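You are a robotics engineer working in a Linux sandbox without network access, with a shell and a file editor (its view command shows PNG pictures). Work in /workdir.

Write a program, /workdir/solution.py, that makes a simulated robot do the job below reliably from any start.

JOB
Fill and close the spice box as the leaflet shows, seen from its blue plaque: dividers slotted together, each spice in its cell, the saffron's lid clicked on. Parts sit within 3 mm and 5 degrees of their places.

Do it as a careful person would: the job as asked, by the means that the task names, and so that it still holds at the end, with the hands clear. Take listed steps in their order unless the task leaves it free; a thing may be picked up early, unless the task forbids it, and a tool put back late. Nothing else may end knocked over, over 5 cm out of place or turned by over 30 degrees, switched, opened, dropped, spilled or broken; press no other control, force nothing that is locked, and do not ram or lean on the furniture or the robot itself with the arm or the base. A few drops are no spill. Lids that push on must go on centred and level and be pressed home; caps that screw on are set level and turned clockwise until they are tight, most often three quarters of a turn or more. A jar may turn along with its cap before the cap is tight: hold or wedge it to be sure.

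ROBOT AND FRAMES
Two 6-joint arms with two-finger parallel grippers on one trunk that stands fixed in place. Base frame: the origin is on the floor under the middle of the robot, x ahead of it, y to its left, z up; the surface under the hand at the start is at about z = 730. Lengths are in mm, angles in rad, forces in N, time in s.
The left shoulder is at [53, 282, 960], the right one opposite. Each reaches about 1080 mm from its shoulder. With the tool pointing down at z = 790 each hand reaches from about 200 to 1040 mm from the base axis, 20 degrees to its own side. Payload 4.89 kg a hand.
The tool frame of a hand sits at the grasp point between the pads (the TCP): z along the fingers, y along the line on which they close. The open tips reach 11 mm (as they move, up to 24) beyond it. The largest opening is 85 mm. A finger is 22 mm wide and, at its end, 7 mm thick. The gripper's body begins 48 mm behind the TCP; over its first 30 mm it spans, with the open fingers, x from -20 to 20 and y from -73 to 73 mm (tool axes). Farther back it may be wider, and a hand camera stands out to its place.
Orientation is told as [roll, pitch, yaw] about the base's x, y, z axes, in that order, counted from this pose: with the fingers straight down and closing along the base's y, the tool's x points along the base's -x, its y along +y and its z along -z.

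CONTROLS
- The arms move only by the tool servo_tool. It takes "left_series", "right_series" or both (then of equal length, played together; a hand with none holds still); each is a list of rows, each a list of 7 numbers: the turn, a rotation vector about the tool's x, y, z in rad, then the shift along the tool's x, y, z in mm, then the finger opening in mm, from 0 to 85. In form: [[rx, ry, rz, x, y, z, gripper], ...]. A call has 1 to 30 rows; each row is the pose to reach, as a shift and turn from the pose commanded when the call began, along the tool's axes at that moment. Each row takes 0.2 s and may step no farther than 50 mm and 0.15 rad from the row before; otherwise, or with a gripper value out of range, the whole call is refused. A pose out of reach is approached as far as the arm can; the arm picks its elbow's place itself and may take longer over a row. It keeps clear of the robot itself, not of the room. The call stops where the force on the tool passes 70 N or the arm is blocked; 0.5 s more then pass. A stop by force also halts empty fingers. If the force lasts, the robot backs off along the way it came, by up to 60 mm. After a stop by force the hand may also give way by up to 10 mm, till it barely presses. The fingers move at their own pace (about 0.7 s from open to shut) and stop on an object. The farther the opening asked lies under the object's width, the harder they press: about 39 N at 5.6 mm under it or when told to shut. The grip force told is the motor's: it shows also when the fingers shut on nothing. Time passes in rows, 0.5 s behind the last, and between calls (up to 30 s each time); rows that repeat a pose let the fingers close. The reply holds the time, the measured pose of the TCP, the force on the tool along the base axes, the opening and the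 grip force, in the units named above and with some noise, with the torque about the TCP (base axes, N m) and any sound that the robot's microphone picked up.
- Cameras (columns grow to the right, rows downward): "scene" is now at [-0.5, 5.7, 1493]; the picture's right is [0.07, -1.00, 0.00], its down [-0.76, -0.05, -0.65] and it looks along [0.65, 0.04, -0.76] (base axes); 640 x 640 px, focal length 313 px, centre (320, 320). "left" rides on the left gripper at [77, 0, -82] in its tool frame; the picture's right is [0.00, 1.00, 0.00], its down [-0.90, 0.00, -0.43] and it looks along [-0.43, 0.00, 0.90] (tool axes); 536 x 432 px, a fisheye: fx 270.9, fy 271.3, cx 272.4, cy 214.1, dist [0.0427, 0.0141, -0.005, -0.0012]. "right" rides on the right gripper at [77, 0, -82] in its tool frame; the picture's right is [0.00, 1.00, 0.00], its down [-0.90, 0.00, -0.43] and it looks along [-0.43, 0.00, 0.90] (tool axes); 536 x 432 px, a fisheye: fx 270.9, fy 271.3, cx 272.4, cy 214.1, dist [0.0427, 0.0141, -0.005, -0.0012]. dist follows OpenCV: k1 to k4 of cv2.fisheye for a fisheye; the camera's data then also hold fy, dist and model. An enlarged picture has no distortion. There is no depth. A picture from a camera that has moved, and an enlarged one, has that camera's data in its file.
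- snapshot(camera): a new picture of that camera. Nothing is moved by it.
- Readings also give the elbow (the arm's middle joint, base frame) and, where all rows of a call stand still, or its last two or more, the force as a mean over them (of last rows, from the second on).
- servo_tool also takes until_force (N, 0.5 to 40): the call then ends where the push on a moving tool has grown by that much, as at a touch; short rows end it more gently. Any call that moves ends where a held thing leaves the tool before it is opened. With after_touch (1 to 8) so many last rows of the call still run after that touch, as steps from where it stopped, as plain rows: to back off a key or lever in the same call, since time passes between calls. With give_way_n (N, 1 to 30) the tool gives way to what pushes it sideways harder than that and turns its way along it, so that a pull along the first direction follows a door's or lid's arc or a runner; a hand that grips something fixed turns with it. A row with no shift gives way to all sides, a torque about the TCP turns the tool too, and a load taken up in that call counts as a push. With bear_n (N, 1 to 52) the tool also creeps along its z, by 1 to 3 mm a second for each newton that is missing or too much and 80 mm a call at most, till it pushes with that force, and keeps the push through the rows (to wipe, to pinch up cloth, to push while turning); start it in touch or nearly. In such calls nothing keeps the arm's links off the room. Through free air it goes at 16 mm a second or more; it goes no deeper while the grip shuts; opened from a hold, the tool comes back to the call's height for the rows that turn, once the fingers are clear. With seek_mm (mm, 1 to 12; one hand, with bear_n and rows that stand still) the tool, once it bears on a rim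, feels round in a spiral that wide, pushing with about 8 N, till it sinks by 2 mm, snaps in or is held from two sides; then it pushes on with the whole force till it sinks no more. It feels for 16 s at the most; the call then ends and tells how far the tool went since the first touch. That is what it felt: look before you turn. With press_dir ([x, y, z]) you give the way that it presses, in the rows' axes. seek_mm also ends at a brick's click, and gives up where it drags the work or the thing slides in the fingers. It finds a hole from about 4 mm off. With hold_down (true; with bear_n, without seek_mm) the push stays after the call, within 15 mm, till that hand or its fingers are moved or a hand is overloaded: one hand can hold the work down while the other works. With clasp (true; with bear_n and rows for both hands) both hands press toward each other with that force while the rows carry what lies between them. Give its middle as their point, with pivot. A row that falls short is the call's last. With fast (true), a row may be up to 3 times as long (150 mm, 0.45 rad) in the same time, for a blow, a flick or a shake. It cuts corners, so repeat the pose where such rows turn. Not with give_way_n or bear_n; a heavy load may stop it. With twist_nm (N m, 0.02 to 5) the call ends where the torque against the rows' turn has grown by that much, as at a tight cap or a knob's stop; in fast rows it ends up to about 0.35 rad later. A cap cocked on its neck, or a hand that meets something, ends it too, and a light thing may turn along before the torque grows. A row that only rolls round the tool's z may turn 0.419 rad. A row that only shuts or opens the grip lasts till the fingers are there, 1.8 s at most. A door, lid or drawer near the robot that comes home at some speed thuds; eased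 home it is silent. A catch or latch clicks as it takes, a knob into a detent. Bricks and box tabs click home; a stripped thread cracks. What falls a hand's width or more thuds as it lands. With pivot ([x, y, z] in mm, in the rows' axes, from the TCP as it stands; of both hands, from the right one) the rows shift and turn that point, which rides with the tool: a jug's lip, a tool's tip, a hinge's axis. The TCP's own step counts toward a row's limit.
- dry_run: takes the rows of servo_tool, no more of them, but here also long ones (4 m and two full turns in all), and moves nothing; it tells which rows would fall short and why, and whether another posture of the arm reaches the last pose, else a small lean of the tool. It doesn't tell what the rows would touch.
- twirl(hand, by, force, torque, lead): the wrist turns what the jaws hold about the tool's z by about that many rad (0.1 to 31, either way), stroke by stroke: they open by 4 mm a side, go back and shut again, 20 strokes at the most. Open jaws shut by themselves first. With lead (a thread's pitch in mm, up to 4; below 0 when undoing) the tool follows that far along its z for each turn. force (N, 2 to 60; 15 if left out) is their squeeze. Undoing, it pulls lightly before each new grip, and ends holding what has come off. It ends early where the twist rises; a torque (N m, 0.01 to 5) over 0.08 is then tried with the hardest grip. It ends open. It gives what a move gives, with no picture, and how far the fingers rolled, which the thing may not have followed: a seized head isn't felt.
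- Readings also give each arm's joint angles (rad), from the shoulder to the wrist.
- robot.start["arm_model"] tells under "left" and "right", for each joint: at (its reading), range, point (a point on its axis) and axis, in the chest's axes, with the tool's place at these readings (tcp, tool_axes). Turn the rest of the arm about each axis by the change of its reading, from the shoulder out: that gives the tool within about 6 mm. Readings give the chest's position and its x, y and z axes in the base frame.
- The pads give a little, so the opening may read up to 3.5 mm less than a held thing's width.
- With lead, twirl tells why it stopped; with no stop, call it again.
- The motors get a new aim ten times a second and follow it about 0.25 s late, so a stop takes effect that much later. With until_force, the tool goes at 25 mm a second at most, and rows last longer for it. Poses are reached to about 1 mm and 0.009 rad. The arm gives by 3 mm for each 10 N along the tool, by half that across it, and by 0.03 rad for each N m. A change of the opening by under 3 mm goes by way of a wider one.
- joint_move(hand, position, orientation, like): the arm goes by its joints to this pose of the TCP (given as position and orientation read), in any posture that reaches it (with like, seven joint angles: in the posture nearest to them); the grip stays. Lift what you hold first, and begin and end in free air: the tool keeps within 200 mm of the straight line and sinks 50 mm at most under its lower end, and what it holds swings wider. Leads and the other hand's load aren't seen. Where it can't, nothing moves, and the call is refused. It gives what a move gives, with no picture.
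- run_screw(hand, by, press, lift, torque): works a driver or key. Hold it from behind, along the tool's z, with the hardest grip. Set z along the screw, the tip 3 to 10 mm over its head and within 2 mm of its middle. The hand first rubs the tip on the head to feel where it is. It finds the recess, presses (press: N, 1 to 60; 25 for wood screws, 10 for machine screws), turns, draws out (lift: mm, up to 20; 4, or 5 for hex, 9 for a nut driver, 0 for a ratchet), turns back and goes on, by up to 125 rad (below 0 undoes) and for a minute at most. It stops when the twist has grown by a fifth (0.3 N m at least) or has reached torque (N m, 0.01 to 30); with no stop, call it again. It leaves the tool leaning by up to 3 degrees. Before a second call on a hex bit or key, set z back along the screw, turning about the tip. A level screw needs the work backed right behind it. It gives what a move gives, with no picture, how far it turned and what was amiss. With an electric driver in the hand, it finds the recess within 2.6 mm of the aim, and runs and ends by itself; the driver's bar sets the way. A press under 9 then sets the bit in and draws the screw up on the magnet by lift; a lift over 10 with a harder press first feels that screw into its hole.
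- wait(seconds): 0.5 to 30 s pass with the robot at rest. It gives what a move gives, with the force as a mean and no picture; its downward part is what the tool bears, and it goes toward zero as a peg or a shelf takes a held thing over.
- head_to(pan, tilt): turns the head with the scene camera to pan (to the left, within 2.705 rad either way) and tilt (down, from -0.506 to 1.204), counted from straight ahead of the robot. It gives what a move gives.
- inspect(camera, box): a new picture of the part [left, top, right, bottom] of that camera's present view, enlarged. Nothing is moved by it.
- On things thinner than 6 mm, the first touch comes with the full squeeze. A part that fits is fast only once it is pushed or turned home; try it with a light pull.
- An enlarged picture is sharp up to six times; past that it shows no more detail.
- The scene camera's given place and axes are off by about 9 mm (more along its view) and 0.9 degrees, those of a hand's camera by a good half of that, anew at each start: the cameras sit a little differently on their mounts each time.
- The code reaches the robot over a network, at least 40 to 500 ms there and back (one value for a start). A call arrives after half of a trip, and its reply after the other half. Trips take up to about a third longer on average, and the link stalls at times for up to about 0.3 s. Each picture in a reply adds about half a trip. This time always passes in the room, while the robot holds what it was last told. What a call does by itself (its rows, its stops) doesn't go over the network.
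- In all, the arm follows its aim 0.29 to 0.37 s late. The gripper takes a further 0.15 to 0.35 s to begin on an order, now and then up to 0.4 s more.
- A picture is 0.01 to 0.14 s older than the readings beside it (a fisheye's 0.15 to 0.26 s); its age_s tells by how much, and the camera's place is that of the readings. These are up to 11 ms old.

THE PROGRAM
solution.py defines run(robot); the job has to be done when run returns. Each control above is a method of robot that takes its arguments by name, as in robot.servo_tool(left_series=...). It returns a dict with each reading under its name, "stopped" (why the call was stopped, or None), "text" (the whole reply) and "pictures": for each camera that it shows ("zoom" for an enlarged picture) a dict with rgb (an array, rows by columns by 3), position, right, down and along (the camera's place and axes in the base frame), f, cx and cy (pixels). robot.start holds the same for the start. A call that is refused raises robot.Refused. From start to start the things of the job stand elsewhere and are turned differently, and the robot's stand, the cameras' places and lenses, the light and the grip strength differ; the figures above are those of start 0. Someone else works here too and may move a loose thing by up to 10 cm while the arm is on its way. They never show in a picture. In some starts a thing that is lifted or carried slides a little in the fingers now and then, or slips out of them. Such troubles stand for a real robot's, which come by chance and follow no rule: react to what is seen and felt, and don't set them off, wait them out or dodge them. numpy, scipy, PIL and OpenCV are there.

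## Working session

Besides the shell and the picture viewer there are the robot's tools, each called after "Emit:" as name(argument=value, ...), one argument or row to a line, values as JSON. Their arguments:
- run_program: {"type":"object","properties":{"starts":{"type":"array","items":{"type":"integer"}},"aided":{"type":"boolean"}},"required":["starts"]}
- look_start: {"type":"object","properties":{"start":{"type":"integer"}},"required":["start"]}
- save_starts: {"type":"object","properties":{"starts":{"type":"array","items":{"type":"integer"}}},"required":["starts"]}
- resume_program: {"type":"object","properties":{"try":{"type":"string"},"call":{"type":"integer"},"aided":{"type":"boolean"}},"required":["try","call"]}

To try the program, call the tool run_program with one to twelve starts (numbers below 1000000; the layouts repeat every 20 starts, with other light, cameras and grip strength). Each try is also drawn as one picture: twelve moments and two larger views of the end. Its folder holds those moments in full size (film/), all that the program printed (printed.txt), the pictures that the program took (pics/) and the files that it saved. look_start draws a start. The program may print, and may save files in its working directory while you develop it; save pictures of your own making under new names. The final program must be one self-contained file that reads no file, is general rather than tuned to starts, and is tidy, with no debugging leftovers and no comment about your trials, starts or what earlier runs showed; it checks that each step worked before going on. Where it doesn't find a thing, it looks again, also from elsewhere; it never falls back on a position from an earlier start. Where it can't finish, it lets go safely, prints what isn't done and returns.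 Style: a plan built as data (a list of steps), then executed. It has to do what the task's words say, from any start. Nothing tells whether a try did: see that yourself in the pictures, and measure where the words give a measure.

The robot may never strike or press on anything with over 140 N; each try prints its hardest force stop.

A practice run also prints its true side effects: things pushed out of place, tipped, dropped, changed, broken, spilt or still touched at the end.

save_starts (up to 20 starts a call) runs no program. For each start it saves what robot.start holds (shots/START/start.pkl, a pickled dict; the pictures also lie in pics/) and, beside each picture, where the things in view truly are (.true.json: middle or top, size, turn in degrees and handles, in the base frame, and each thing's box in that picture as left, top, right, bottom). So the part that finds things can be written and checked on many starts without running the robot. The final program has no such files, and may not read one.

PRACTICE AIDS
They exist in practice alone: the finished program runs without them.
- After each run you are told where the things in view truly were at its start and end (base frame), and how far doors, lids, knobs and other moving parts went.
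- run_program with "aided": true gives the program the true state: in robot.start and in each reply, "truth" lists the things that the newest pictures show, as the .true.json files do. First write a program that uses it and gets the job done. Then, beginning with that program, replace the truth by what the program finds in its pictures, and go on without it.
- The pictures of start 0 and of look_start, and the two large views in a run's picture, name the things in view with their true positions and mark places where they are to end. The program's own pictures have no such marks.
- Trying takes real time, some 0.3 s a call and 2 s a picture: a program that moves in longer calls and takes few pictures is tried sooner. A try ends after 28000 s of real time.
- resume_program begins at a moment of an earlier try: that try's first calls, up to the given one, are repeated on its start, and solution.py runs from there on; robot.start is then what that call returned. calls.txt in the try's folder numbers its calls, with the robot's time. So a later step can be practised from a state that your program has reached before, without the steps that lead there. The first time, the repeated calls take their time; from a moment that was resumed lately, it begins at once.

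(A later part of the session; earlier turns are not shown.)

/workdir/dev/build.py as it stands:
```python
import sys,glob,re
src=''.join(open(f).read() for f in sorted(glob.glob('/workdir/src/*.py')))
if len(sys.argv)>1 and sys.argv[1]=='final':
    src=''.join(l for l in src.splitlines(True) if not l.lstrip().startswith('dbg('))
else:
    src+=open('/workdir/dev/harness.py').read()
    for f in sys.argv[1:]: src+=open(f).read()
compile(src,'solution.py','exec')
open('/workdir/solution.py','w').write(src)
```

```bash
cd /workdir && sed -n 420,810p src/e_job.py; cat dev/harness.py dev/lib.py dev/x_cupdrop.py dev/x_lid.py
```

```text
    around = [last + [*150 * heading(k * np.pi / 2), 0] for k in range(4)]
    for spot in (last, rack, box, *around):
        rating, divider, blocks = search_around(job, slot, spot, 100)
        if rating > 0.35 and (rating < SURE or apart(divider.middle, spot) > 25):
            first_rating, first = rating, divider
            rating, divider, blocks = search_around(job, slot, spot_of(first), 50, first)
            if apart(divider.middle, first.middle) < 3:
                rating = max(rating, first_rating)
        finds.append((rating, divider, blocks))
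        if rating > SURE:
            break
    rating, divider, blocks = max(finds, key=lambda find: find[0])
    job.places[DIVIDERS[slot]] = spot_of(needed(divider if rating > 0.45 else None, f"the {DIVIDERS[slot]}"))
    return divider, blocks


def slide_onto(job, hand, goal, opening):
    """Bring the open fingers along their own direction to a grip."""
    hand.travel(drawn_back(goal, 110), CLEAR, grip=opening)
    if not hand.approach(drawn_back(goal, 35)):
        raise met_something(job, goal)
    hand.settle(drawn_back(goal, 35))
    if hand.touch(drawn_back(hand.aim, -36), 2, 2):
        if (goal - hand.at)[:3] @ tool_axes(*goal[3:])[:, 2] > 3:
            raise met_something(job, goal)
        hand.play([drawn_back(hand.aim, 1.2)] * 2)


def nudge(job, divider, blocks, skip):
    """Push a divider that cannot be gripped to where it can."""
    hand, pushes = job.busy, sorted(possible_pushes(divider, blocks), key=lambda push: -push[0])
    if not pushes:
        raise Trouble("there is no room to grip it")
    _, axes, start, end = pushes[skip % len(pushes)]
    dbg('push', start, end)
    slide_onto(job, hand, pose_of(start + UP, axes), 0.0)
    hand.touch(shifted(hand.aim, *end - start), 3, 2)
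    hand.move(shifted(hand.aim, *3 * unit(start - end)), 10, rest=0)
    hand.rise(CLEAR)


def hand_over(job, name, held, along):
    """The left hand holds a divider by its edges, so far from its middle; the right takes it by its top."""
    left, right = job.left, job.right
    place = np.clip(left.aim[:3], *MEETING)
    yaw = left.bearing(place) + 1.1
    axes = tool_axes(yaw, 0.0, np.pi / 4) @ TOOL_DOWN
    goals = [pose_of(place, axes * [way, way, 1] @ held[1].T) for way in (1, -1)]
    goal = min(goals, key=lambda goal: tool_axes(*goal[3:])[2, 2])
    goal[3] = yaw + wrap(goal[3] - yaw + np.pi / 2) - np.pi / 2
    left.rise(place[2])
    left.move(goal, 25)
    left.settle(goal)
    tool = tool_axes(*left.at[3:])
    top = left.at[:3] + tool @ held[0] + DIVIDER_HIGH / 2 * axes[:, 2]
    offset = along - np.copysign(max(66, abs(along)), along)
    grip = pose(top + offset * tool[:, 0] + 4 * axes[:, 2], yaw, 0.0, np.pi / 4)
    dbg('hand over', goal, top, grip)
    slide_onto(job, right, grip, 26.0)
    held = hold(job, right, name, DIVIDER_THICK, top, axes)
    job.places[name][:] = [*top, yaw]
    withdraw(left)
    return held


def stand_up(job, held):
    """Stand a divider across a corner of the box, from where it can be taken by its middle."""
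    hand, toward = job.busy, job.right.bearing(job.box) + np.pi
    corner = toward + wrap(job.box[2] + np.pi / 4 - toward, np.pi / 2)
    top, yaw = at_height(job.box, BOX_TOP + DIVIDER_HIGH) + 60 * heading(corner), wrap(corner + np.pi / 2, np.pi)
    goal = tool_for(held, top, yaw)
    hand.move(pose(hand.aim, hand.aim[3], *goal[4:]), 25)
    carry(hand, shifted(goal, z=60))
    hand.move(shifted(goal, z=15), 15)
    hand.settle(shifted(goal, z=15))
    hand.touch(shifted(hand.aim, z=-55), 1.5, 1)
    leave(job, top, yaw)
    hand.rise(CLEAR)


def best_grip(job, divider, blocks):
    """The best grip that is in reach, or None; those that have failed before count for less."""
    def merit(pair):
        return pair[0] - 8 * sum(apart(other, pair[1].place) < 8 for other in job.barred)

    beyond = []
    for _, grip in sorted(possible_grips(divider, blocks), key=merit, reverse=True):
        goal = pose_of(grip.place, grip.axes)
        if not any((np.abs(goal - other) < [25, 25, 25, 0.1, 0.1, 0.1]).all() for other in beyond):
            if job.left.reaches(drawn_back(goal, 110), goal):
                return grip
            beyond.append(goal)
    return None


def pick_fallen(job, slot):
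    """Take up a divider from wherever it is, upright and by its middle.

    Gives how it is held, or None if it is in its grooves already.
    """
    name = DIVIDERS[slot]
    for again in range(5):
        hand = job.use(job.left)
        look_at_box(job, hand)
        divider, blocks = seek_divider(job, slot)
        top = divider.middle + DIVIDER_HIGH / 2 * divider.axes[:, 2]
        ends = top + np.outer([-DIVIDER_HALF, DIVIDER_HALF], divider.axes[:, 0])
        if divider.axes[2, 2] > 0.98 and clearance(ends, [standing(in_grooves(job, slot))]).max() < 1.6:
            return None
        grip = best_grip(job, divider, blocks)
        if grip is None:
            nudge(job, divider, blocks, again + job.attempt - 1)
            continue
        goal = pose_of(grip.place, grip.axes)
        dbg('regrip', name, divider.middle, divider.axes[:, 2], goal, grip.opening, grip.flat, grip.along, grip.direct)
        slide_onto(job, hand, goal, grip.opening)
        job.barred.append(goal)
        if grip.flat:
            held = hold(job, hand, name, DIVIDER_HIGH, divider.middle, divider.axes)
        else:
            held = hold(job, hand, name, DIVIDER_THICK, top, grip.axes @ TOOL_DOWN)
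        hand.move(drawn_back(hand.aim, 30), 8, rest=0)
        hand.rise(hand.aim[2] + 60, 15)
        if grip.direct:
            return held
        stand_up(job, hand_over(job, name, held, grip.along) if grip.flat else held)
    raise Trouble("it cannot be taken by its middle")


def fit_divider(job, slot):
    rack_lost = job.attempt == 1 and DIVIDERS[0] not in job.places
    if rack_lost:
        find_rack_and_lid(job)
    held = pick_from_rack(job, slot) if job.attempt == 0 or rack_lost else pick_fallen(job, slot)
    if held is not None:
        yaw = in_grooves(job, slot)[3] - job.box[2]
        goal = hover(job, lambda: tool_for(held, in_grooves(job, slot)[:3], job.box[2] + yaw), TABLE + 105)
        work_in(job.left, goal, DIVIDER_FIT)
        leave(job, in_grooves(job, slot)[:3], job.box[2] + yaw)
    height = job.left.feel(in_grooves(job, slot)[:3], 7)
    dbg('CHECK divider', height - BOX_TOP)
    if abs(height - BOX_TOP) > 2.5:
        raise Trouble(f"its top is {height - BOX_TOP:.0f} mm over the box's")


# ---------------------------------------------------------------- the cups and the lids

def between_cells(job, hand):
    """The yaws that put a hand's fingers in the corners of a cell."""
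    yaws = wrap(job.box[2] + np.pi / 4 + np.arange(4) * np.pi / 2)
    return [yaw for yaw in yaws if abs(yaw - hand.bearing(job.box)) < 1.7]


def choose_grip(job, name, target, strangers):
    """The hand for a cup or the cap, its yaw there and over the box, and the lean that it needs to reach."""
    place, options = job.places[name][:3], []
    spread = 45 if place[2] > BOX_TOP else 62
    barred = [grip[3] for grip in job.barred if apart(grip, place) < 100]
    for yaw in np.arange(-1.6, 1.61, 0.1):
        fingers = place + np.outer([-spread, -30, 30, spread], heading(yaw + np.pi / 2))
        merit = min([job.room_at(finger, place, strangers) for finger in fingers] + [24]) - 3 * abs(yaw)
        if barred:
            camera_outward = np.sin(yaw) * (job.box[1] - place[1]) > 0
            merit += 15 * camera_outward + sum(50 * min(abs(yaw - other), 1.0) for other in barred)
        for hand in (job.left, job.right):
            for lean in np.arange(0.0, -0.51, -0.1):
                ends = [end for end in between_cells(job, hand) if all(
                    hand.slack(pose(at_height(spot, CLEAR), end, lean)) > 15 for spot in (target, job.box))]
                if ends and hand.slack(pose(at_height(place, CLEAR), yaw, lean)) > 15:
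                    end = min(ends, key=lambda end: abs(end - yaw))
                    options.append((merit + 60 * lean + 3 * (hand is job.busy), hand, yaw, end, lean))
                    break
    if not options:
        raise Trouble(f"the {name} is out of reach")
    return max(options, key=lambda option: option[0])[1:]


def grip_disc(job, name, yaw, lean):
    """Grip a cup or the cap where it has just been measured; gives how it is held."""
    disc, top = DISCS[name], job.places[name][:3]
    grip = pose(top - disc.depth * UP - fingertip(disc.wide) * tool_axes(yaw, lean)[:, 2], yaw, lean)
    if not job.busy.approach(shifted(grip, z=disc.depth + 8), disc.wide + 12):
        raise met_something(job, grip)
    return take(job, name, grip, disc.wide, top, turn(yaw * UP))


def pick_disc(job, name, target):
    """Find, grip and lift a cup or the cap; gives how it is held, and its yaw for the box."""
    disc = DISCS[name]

    def come_to(goal):
        job.use(hand).rise(min(goal[2], CLEAR))
        if not hand.approach(goal, 85.0):
            raise met_something(job, pose(guess, yaw))

    for again in range(3):
        guess = (seek_disc(job, name) if again or name not in job.places else job.places[name])[:3]
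        hand, yaw, _, lean = choose_grip(job, name, target, [])
        come_to(hand.lookout(guess - 60 * heading(yaw), TABLE + 290, yaw, lean))
        view = hand.look()
        top = sight_disc(view, guess, disc, 9)
        if top is not None:
            break
    else:
        raise Trouble(f"the {name} is not to be seen")
    around = round_places([view], top, 100, TABLE + CUP_HIGH, CUP_RIM)
    hand, yaw, end, lean = choose_grip(job, name, target, [place for score, place, _ in around if score > 0.5])
    dbg('pick', name, top, hand.side, yaw, end, lean)
    come_to(pose(at_height(top, max(top[2], TABLE + CUP_HIGH) + 54), yaw, lean))
    job.places[name][:3] = measure_disc(hand, top, name)
    held = grip_disc(job, name, yaw, lean)
    hand.rise(max(CLEAR - CUP_HIGH + disc.high, hand.aim[2] + 45), 15)
    return held, end - job.box[2]


def cell_top(job, name):
    """Where the middle of a cup's top, or of the cap's, belongs."""
    ahead, left = CELLS.get(name, CELLS["saffron"])
    return job.in_box(ahead * CELL, left * CELL, BOX_FLOOR + CUP_HIGH + CAP_OVER * (name == "cap"))


def set_down(job, goal, top):
    """Shift a part that stands in its cell, still held, exactly to its goal, and let go of it."""
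    hand = job.busy
    hand.settle(pose(at_height(goal, hand.at[2] + 1.5), *goal[3:]))
    hand.touch(shifted(hand.aim, z=-4), 2, 1)
    leave(job, top)
    hand.rise(CLEAR - 40)


def fit_cup(job, name):
    held, yaw = pick_disc(job, name, cell_top(job, name))
    hand = job.busy
    goal = hover(job, lambda: tool_for(held, cell_top(job, name), wrap(job.box[2] + yaw)), CLEAR)
    work_in(hand, goal, CUP_FIT)
    set_down(job, goal, cell_top(job, name))
    hand.move(pose(at_height(goal, CLEAR), *goal[3:]), grip=85.0)
    job.places[name][:3] = measure_disc(hand, cell_top(job, name), name)
    dbg('CHECK cup', job.places[name][:3] - cell_top(job, name))


def fit_cap(job):
    held, yaw = pick_disc(job, "cap", cell_top(job, "cap"))
    hand = job.busy
    goal = hover(job, lambda: tool_for(held, cell_top(job, "cap"), wrap(job.box[2] + yaw)), CLEAR - 20)
    hand.move(hand.lookout(job.box - 15 * heading(goal[3]), CLEAR + 80, *goal[3:5]), 25)
    top = measure_disc(hand, cell_top(job, "saffron"), "saffron") + CAP_OVER * UP
    job.left.sounds, job.right.sounds = [], []
    work_in(hand, tool_for(held, top, goal[3]), CAP_FIT)
    hand.touch(shifted(hand.aim, z=-10), 15, 1)
    leave(job, top)
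    hand.rise(CLEAR - 40)
    if hand.slack(pose(at_height(top, CLEAR), goal[3])) < 15:
        hand = job.use(job.left)
    hand.travel(pose(at_height(top, CLEAR - 20), wrap(goal[3], np.pi)), CLEAR - 20, grip=85.0)
    top = job.places["cap"][:3] = measure_disc(hand, top, "cap")
    height = hand.feel(top, 20)
    clicked = any("snap" in sound for sound in job.left.sounds + job.right.sounds)
    dbg('CHECK cap', height - top[2], clicked, top - cell_top(job, 'cap'))
    if abs(height - top[2]) > (4.0 if clicked else 1.8):
        raise Trouble("it has not clicked on")


def centre_cups(job):
    """See that each cup stands in the middle of its cell, and shift those that do not."""
    for allowed in (1.8, 2.0, 2.3, 2.7):
        hand, astray = job.use(job.left), []
        view = look_at_box(job, hand)
        for name in ["cap" if name == "saffron" else name for name in CELLS]:
            goal, disc = cell_top(job, name), DISCS[name]
            top = centre_disc(hand.look(cube(goal, [35, 35, 0])), goal, disc, 7)
            dbg('CHECK cell', name, None if top is None else top - goal, top is not None and has_shade(disc_shade([view], top), disc))
            if top is None or apart(top, goal) > allowed:
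                astray.append((name, top))
        if not astray:
            return
        for name, top in astray:
            if top is None and name != "cap":
                fit_cup(job, name)
                break
            job.places[name][:3] = needed(top, "the cap")
            yaw = min(between_cells(job, hand), key=abs)
            hand.travel(pose(at_height(top, CLEAR - 25), yaw), CLEAR - 25)
            held = grip_disc(job, name, yaw, 0.0)
            set_down(job, tool_for(held, cell_top(job, name), yaw), cell_top(job, name))
    raise Trouble("not all cups stand in the middle of their cells")


def sight_lid(job, hand):
    """Measure the lid, and note its place; gives the middle of its top and its axes."""
    last = job.places["lid"]
    views = [look_from(hand, last[:3] - [back, 0, 0], last[2] + height, 0.0, pitch)
             for back, height, pitch in ((70, 290, 0.0), (30, 220, 0.1))]
    share, top, axes = fit_lid(views, last[:3], turn(last[3] * UP))
    if share < 0.7:
        x, y, yaw = needed(find_square(views, last, 130, glass=True), "the lid")
        share, top, axes = fit_lid(views, np.array([x, y, TABLE + LID_HIGH]), turn(yaw * UP))
    if share < 0.6:
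        raise Trouble("the lid is not to be seen")
    yaw = np.arctan2(axes[1, 0], axes[0, 0])
    job.places["lid"] = np.array([*top, wrap(yaw, np.pi / 2)])
    return top, axes @ turn((job.places["lid"][3] - yaw) * UP)


def move_lid(job, place, yaw):
    """Take the lid by its knob, and set it down with the middle of its top at a place."""
    hand = job.use(job.left)
    top, axes = sight_lid(job, hand)
    grip = pose_of(top + (KNOB_HIGH - LID_HIGH + 4) * axes[:, 2], axes @ TOOL_DOWN)
    hand.travel(shifted(grip, z=30), max(CLEAR, grip[2] + 30), grip=48.0)
    held = take(job, "lid", grip, KNOB_WIDE, top, axes)
    high = max(hand.aim[2] + 20, TABLE + 138)
    hand.rise(high, 15)
    carry(hand, pose(at_height(place, high), yaw))
    tool = tool_axes(*hand.at[3:])
    share, top, axes = fit_lid([hand.look()], hand.at[:3] + tool @ held[0], tool @ held[1], in_hand=True)
    if share < 0.6:
        raise Trouble("the lid does not hang as it should")
    work_in(hand, tool_for(((top - hand.at[:3]) @ tool, tool.T @ axes), place, yaw), LID_FIT)
    leave(job, place, yaw)


def close_box(job):
    hand = job.use(job.left)
    if job.attempt:
        if apart(sight_lid(job, hand)[0], job.box) < 2 * LID_HALF:
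            move_lid(job, job.lid_home[:3], wrap(job.lid_home[3], np.pi / 2))
        centre_cups(job)
    look_at_box(job, hand)
    closed = at_height(job.box, BOX_WALL + LID_HIGH)
    move_lid(job, closed, wrap(job.box[2], np.pi / 2))
    knob = closed + (KNOB_HIGH - LID_HIGH) * UP
    height = hand.feel(knob, 8)
    sight_lid(job, hand)
    dbg('CHECK lid', height - knob[2], job.places['lid'] - [*closed, wrap(job.box[2], np.pi / 2)])
    if abs(height - knob[2]) > 2.0:
        raise Trouble("it does not sit down on the box")


# ---------------------------------------------------------------- the plan

CELLS = {  # in the leaflet's order; each cell is told from the plaque as (ahead, left)
    "sumac": (1, -1), "rose": (1, 0), "nigella": (1, 1),
    "salt": (0, -1), "saffron": (0, 0), "cardamom": (0, 1),
    "cumin": (-1, -1), "chilli": (-1, 0), "turmeric": (-1, 1)}

ATTEMPTS = 7
Step = namedtuple("Step", "name action arguments", defaults=[()])
PLAN = [
    Step("find the box", find_box),
    Step("align the right camera", calibrate, ["right"]),
    Step("align the left camera", calibrate, ["left"]),
    Step("find the rack and the lid", find_rack_and_lid),
    *(Step(f"fit the {name}", fit_divider, [slot]) for slot, name in enumerate(DIVIDERS)),
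    Step("find the spices", find_spices),
    *(Step(f"put the {name} in its cell", fit_cup, [name]) for name in CELLS),
    Step("click the saffron's lid on", fit_cap),
    Step("centre the cups", centre_cups),
    Step("close the box", close_box),
]


def carry_out(job, step):
    """Try a step until it has worked, whatever stopped it before; tells whether it has."""
    job.barred = []
    for job.attempt in range(ATTEMPTS):
        dbg('STEP', step.name, job.attempt)
        try:
            step.action(job, *step.arguments)
            return True
        except Exception as trouble:
            print(f"{step.name}: {trouble}")
            dbg('TROUBLE', trouble, '' if isinstance(trouble, Trouble) else 'CRASH ' + __import__('traceback').format_exc())
        try:
            let_go(job)
        except Exception as trouble:
            print(f"  letting go: {trouble}")
            dbg('TROUBLE', trouble, '' if isinstance(trouble, Trouble) else 'CRASH ' + __import__('traceback').format_exc())
    return False


def run(robot):
    job = Job(robot)
    steps = list(PLAN)
    while steps and carry_out(job, steps[0]):
        steps.pop(0)
    try:
        park(job.busy)
    except (Trouble, robot.Refused) as trouble:
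        print(f"parking: {trouble}")
    print("Not done: " + "; ".join(step.name for step in steps) if steps else "The box is filled and closed.")


# ---- dev harness
import pickle as _pickle
np.set_printoptions(suppress=True, linewidth=250, precision=2)
_LOG = []


def _fmt(x):
    if isinstance(x, np.ndarray) and x.ndim == 1 and x.dtype.kind == 'f':
        return '[' + ' '.join(f'{v:.4f}' if abs(v) < 0.1 else f'{v:.3f}' if abs(v) < 4 else f'{v:.2f}' for v in x) + ']'
    if isinstance(x, (float, np.floating)):
        return f'{x:.2f}'
    if isinstance(x, (tuple, list)):
        return '(' + ', '.join(_fmt(v) for v in x) + ')'
    return str(x)


_OUT = []


def dbg(*a):
    line = ' '.join([f'#{len(_LOG) - 1}', *[_fmt(x) for x in a]])
    _OUT.append(line)
    if globals().get('_ECHO'):
        print(line)


def sound(reply):
    known = ('clock', 'left', 'right', 'chest', 'head pan', 'stopped')
    return [l for l in reply['text'].split('\n') if l.strip() and not l.startswith(known)] or ''


def _strip(r):
    r = dict(r)
    r['pictures'] = {k: {a: b for a, b in p.items() if a != 'rgb'} for k, p in r.get('pictures', {}).items()}
    return r


class _Rec:
    def __init__(self, robot):
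        self._r = robot
        self.start = robot.start
        self.Refused = robot.Refused
        _LOG.append(('start', {}, _strip(robot.start)))

    def __getattr__(self, name):
        def call(**kw):
            try:
                r = getattr(self._r, name)(**kw)
            except self.Refused as e:
                _LOG.append((name, kw, str(e)))
                raise
            _LOG.append((name, kw, _strip(r)))
            return r
        return call


_run = run


def run(robot):
    try:
        _run(_Rec(robot))
    except Exception as e:
        import traceback
        _OUT.append('CRASH ' + traceback.format_exc())
        print('CRASH', repr(e))
    finally:
        import time
        _OUT.append(f'CPU {time.process_time():.0f}')
        if type(robot).__name__ != 'Replay':
            _pickle.dump(_LOG, open('log.pkl', 'wb'))
            open('dbg.txt', 'w').write('\n'.join(_OUT) + '\n')
import glob,pickle,numpy as np,cv2
def load(parts='abcd'):
    src=''.join(open(f).read() for f in sorted(glob.glob('/workdir/src/*.py')) if f.split('/')[-1][0] in parts)
    return src
def thing(t,name): return [x for x in t if x['name']==name]
def getlog(d):
    L=pickle.load(open(d+'/log.pkl','rb'));return L
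def getpic(d,L,i,cam=None):
    r=L[i][2];k=cam or list(r['pictures'])[0];p=dict(r['pictures'][k])
    p['rgb']=cv2.imread(picfile(d,L,i,k))[...,::-1].copy();return p
def picfile(d,L,i,k=None):
    k=k or list(L[i][2]['pictures'])[0]
    files=sorted(glob.glob(f'{d}/pics/*_{k}.png'),key=lambda f:int(f.split('/')[-1].split('_')[0]))
    n=sum(1 for e in L[:i] if isinstance(e[2],dict) and k in e[2]['pictures'])
    return files[n]
class Replay:
    replay=True
    class Refused(Exception):pass
    def __init__(s,d):
        s.d=d;s.L=getlog(d);s.i=0;s.start=s.get(0)
    def get(s,i):
        r=dict(s.L[i][2]);r['pictures']={k:getpic(s.d,s.L,i,k) for k in r['pictures']};return r
    def __getattr__(s,name):
        def call(**kw):
            s.i+=1
            if s.i>=len(s.L) or s.L[s.i][0]!=name: raise SystemExit(f'replay diverged at {s.i}: {name}')
            return s.get(s.i)
        return call
def dbg(*a): print(*a)
import re
def mounts(d):
    M={}
    for l in open(d+'/dbg.txt'):
        m=re.match(r'#\d+ calibrate (\w+) \[(.*?)\]',l)
        if m: M[m.group(1)]=np.array(m.group(2).split(),float)[3:]
    return M
def vec(l,k=0): return np.array(re.findall(r'\[(.*?)\]',l)[k].split(),float)
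def lines(d,key): return [(int(l.split()[0][1:]),l.rstrip()) for l in open(d+'/dbg.txt') if key in l]
def getview(G,d,L,i):
    side=L[i][1]['camera'];j=i
    while not isinstance(L[j][2],dict) or f'{side}_width' not in L[j][2]: j-=1
    return G['View'](getpic(d,L,i),L[j][2][f'{side}_width'],mounts(d).get(side,np.zeros(7)))
def env(parts='abcd'):
    G={'dbg':lambda *a:None};exec(load(parts),G);return G
np.set_printoptions(suppress=True,linewidth=200,precision=2)


# ---- experiment: lose each cup once on its way, and see how it lies
_RNG = np.random.default_rng(1)


def drop_on_way(job, hand, goal, k):
    hand.rise(goal[2])
    start = hand.aim
    near, far = sorted((hand.aim, goal), key=lambda end: end[0])
    stops = [start] + [pose((near[0], far[1], hand.aim[2]), *far[3:])] * int(far[0] > max(BACK, near[0] + 30)) + [goal]
    path = []
    for a, b in zip(stops, stops[1:]):
        path += list(np.linspace(a, b, int(max(apart(a, b) / 25, np.abs(a[3:] - b[3:]).sum() / 0.13)) + 2)[1:])
    k = min(k, len(path) + 1)
    path = (path + [path[-1]] * 8)[:k + 4]
    series = hand.series(path)
    for i, row in enumerate(series[hand.side + '_series']):
        row[6] = 0.0 if i < k - 2 else 64.0
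    hand.held_width = 0.0
    hand.note(hand.robot.servo_tool(**series))
    hand.ordered, hand.grip = hand.reading.copy(), 64.0
    dbg('DROP', job.taken[0], k, len(path))


def drop_cup(job, name):
    if job.attempt:
        return
    held, yaw = pick_disc(job, name, cell_top(job, name))
    hand = job.busy
    rng = np.random.default_rng(int(abs(job.box[0] * 1000) + sum(map(ord, name))) % 100000)
    drop_on_way(job, hand, pose(at_height(job.box, CLEAR - 20 * (name == 'cap')), wrap(job.box[2] + yaw), hand.aim[4]), int(rng.integers(1, 13)))
    let_go(job)
    spot = job.places[name][:3]
    for shift in ((-60, 0, 0), (0, 0, 0)):
        look_from(hand, spot + shift, TABLE + 300)
    key = 'lid' if name == 'cap' else name
    r = hand.robot.snapshot(camera=hand.side)
    print(name, [(t['centre'], t['tilt']) for t in r['truth'] if key in t['name'] and 'box' not in t['name'] and (key == 'lid' or 'lid' not in t['name'])])
    job.places.pop(name)


PLAN[:] = PLAN[:9] + [Step('drop ' + n, drop_cup, [n]) for n in [*CELLS, 'cap']]


# ---- experiment: lose the lid on its way
_carry = carry
_SHARE = [None]


def carry(hand, goal):
    if _SHARE[0] is None or hand.held_width < 20 or hand.held_width > 30:
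        return _carry(hand, goal)
    share, _SHARE[0] = _SHARE[0], None
    start = hand.aim
    corner = pose((goal[0], start[1], start[2]), *start[3:])
    path = [*np.linspace(start, corner, int(apart(start, corner) / 25) + 2)[1:], *np.linspace(corner, goal, int(apart(goal, corner) / 25) + 2)[1:]]
    k = int(share * len(path))
    path = (path + [path[-1]] * 6)[:k + 4]
    for s in range(0, max(k - 8, 0), 8):
        pass
    if k > 8:
        hand.play(path[:k - 6])
        path, k = path[k - 6:], 6
    series = hand.series(path)
    for i, row in enumerate(series['left_series']):
        row[6] = 0.0 if i < k - 2 else 40.0
    hand.held_width = 0.0
    hand.note(hand.robot.servo_tool(**series))
    hand.ordered, hand.grip = hand.reading.copy(), 40.0
    dbg('DROP lid', share)
    raise Trouble('lost')


def arm(job, share):
    if apart(job.places['lid'], job.box) < 50:
        move_lid(job, job.lid_home[:3], wrap(job.lid_home[3], np.pi / 2))
    _SHARE[0] = share


_close = PLAN.pop()
for _s in (0.25, 0.45, 0.6, 0.75, 1.0, 0.88):
    PLAN += [Step('arm', arm, [_s]), _close]
ATTEMPTS = 4
```

```bash
cd /workdir && python3 dev/build.py && wc -l solution.py && ls runs | tail -15 && cp -r src dev/src_v3
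```

```text
1968 solution.py
023_start66
023_start67
023_start68
023_start69
023_start70
023_start71
024_start60
024_start62
024_start70
025_start60
025_start61
025_start62
025_start64
025_start66
025_start70
```

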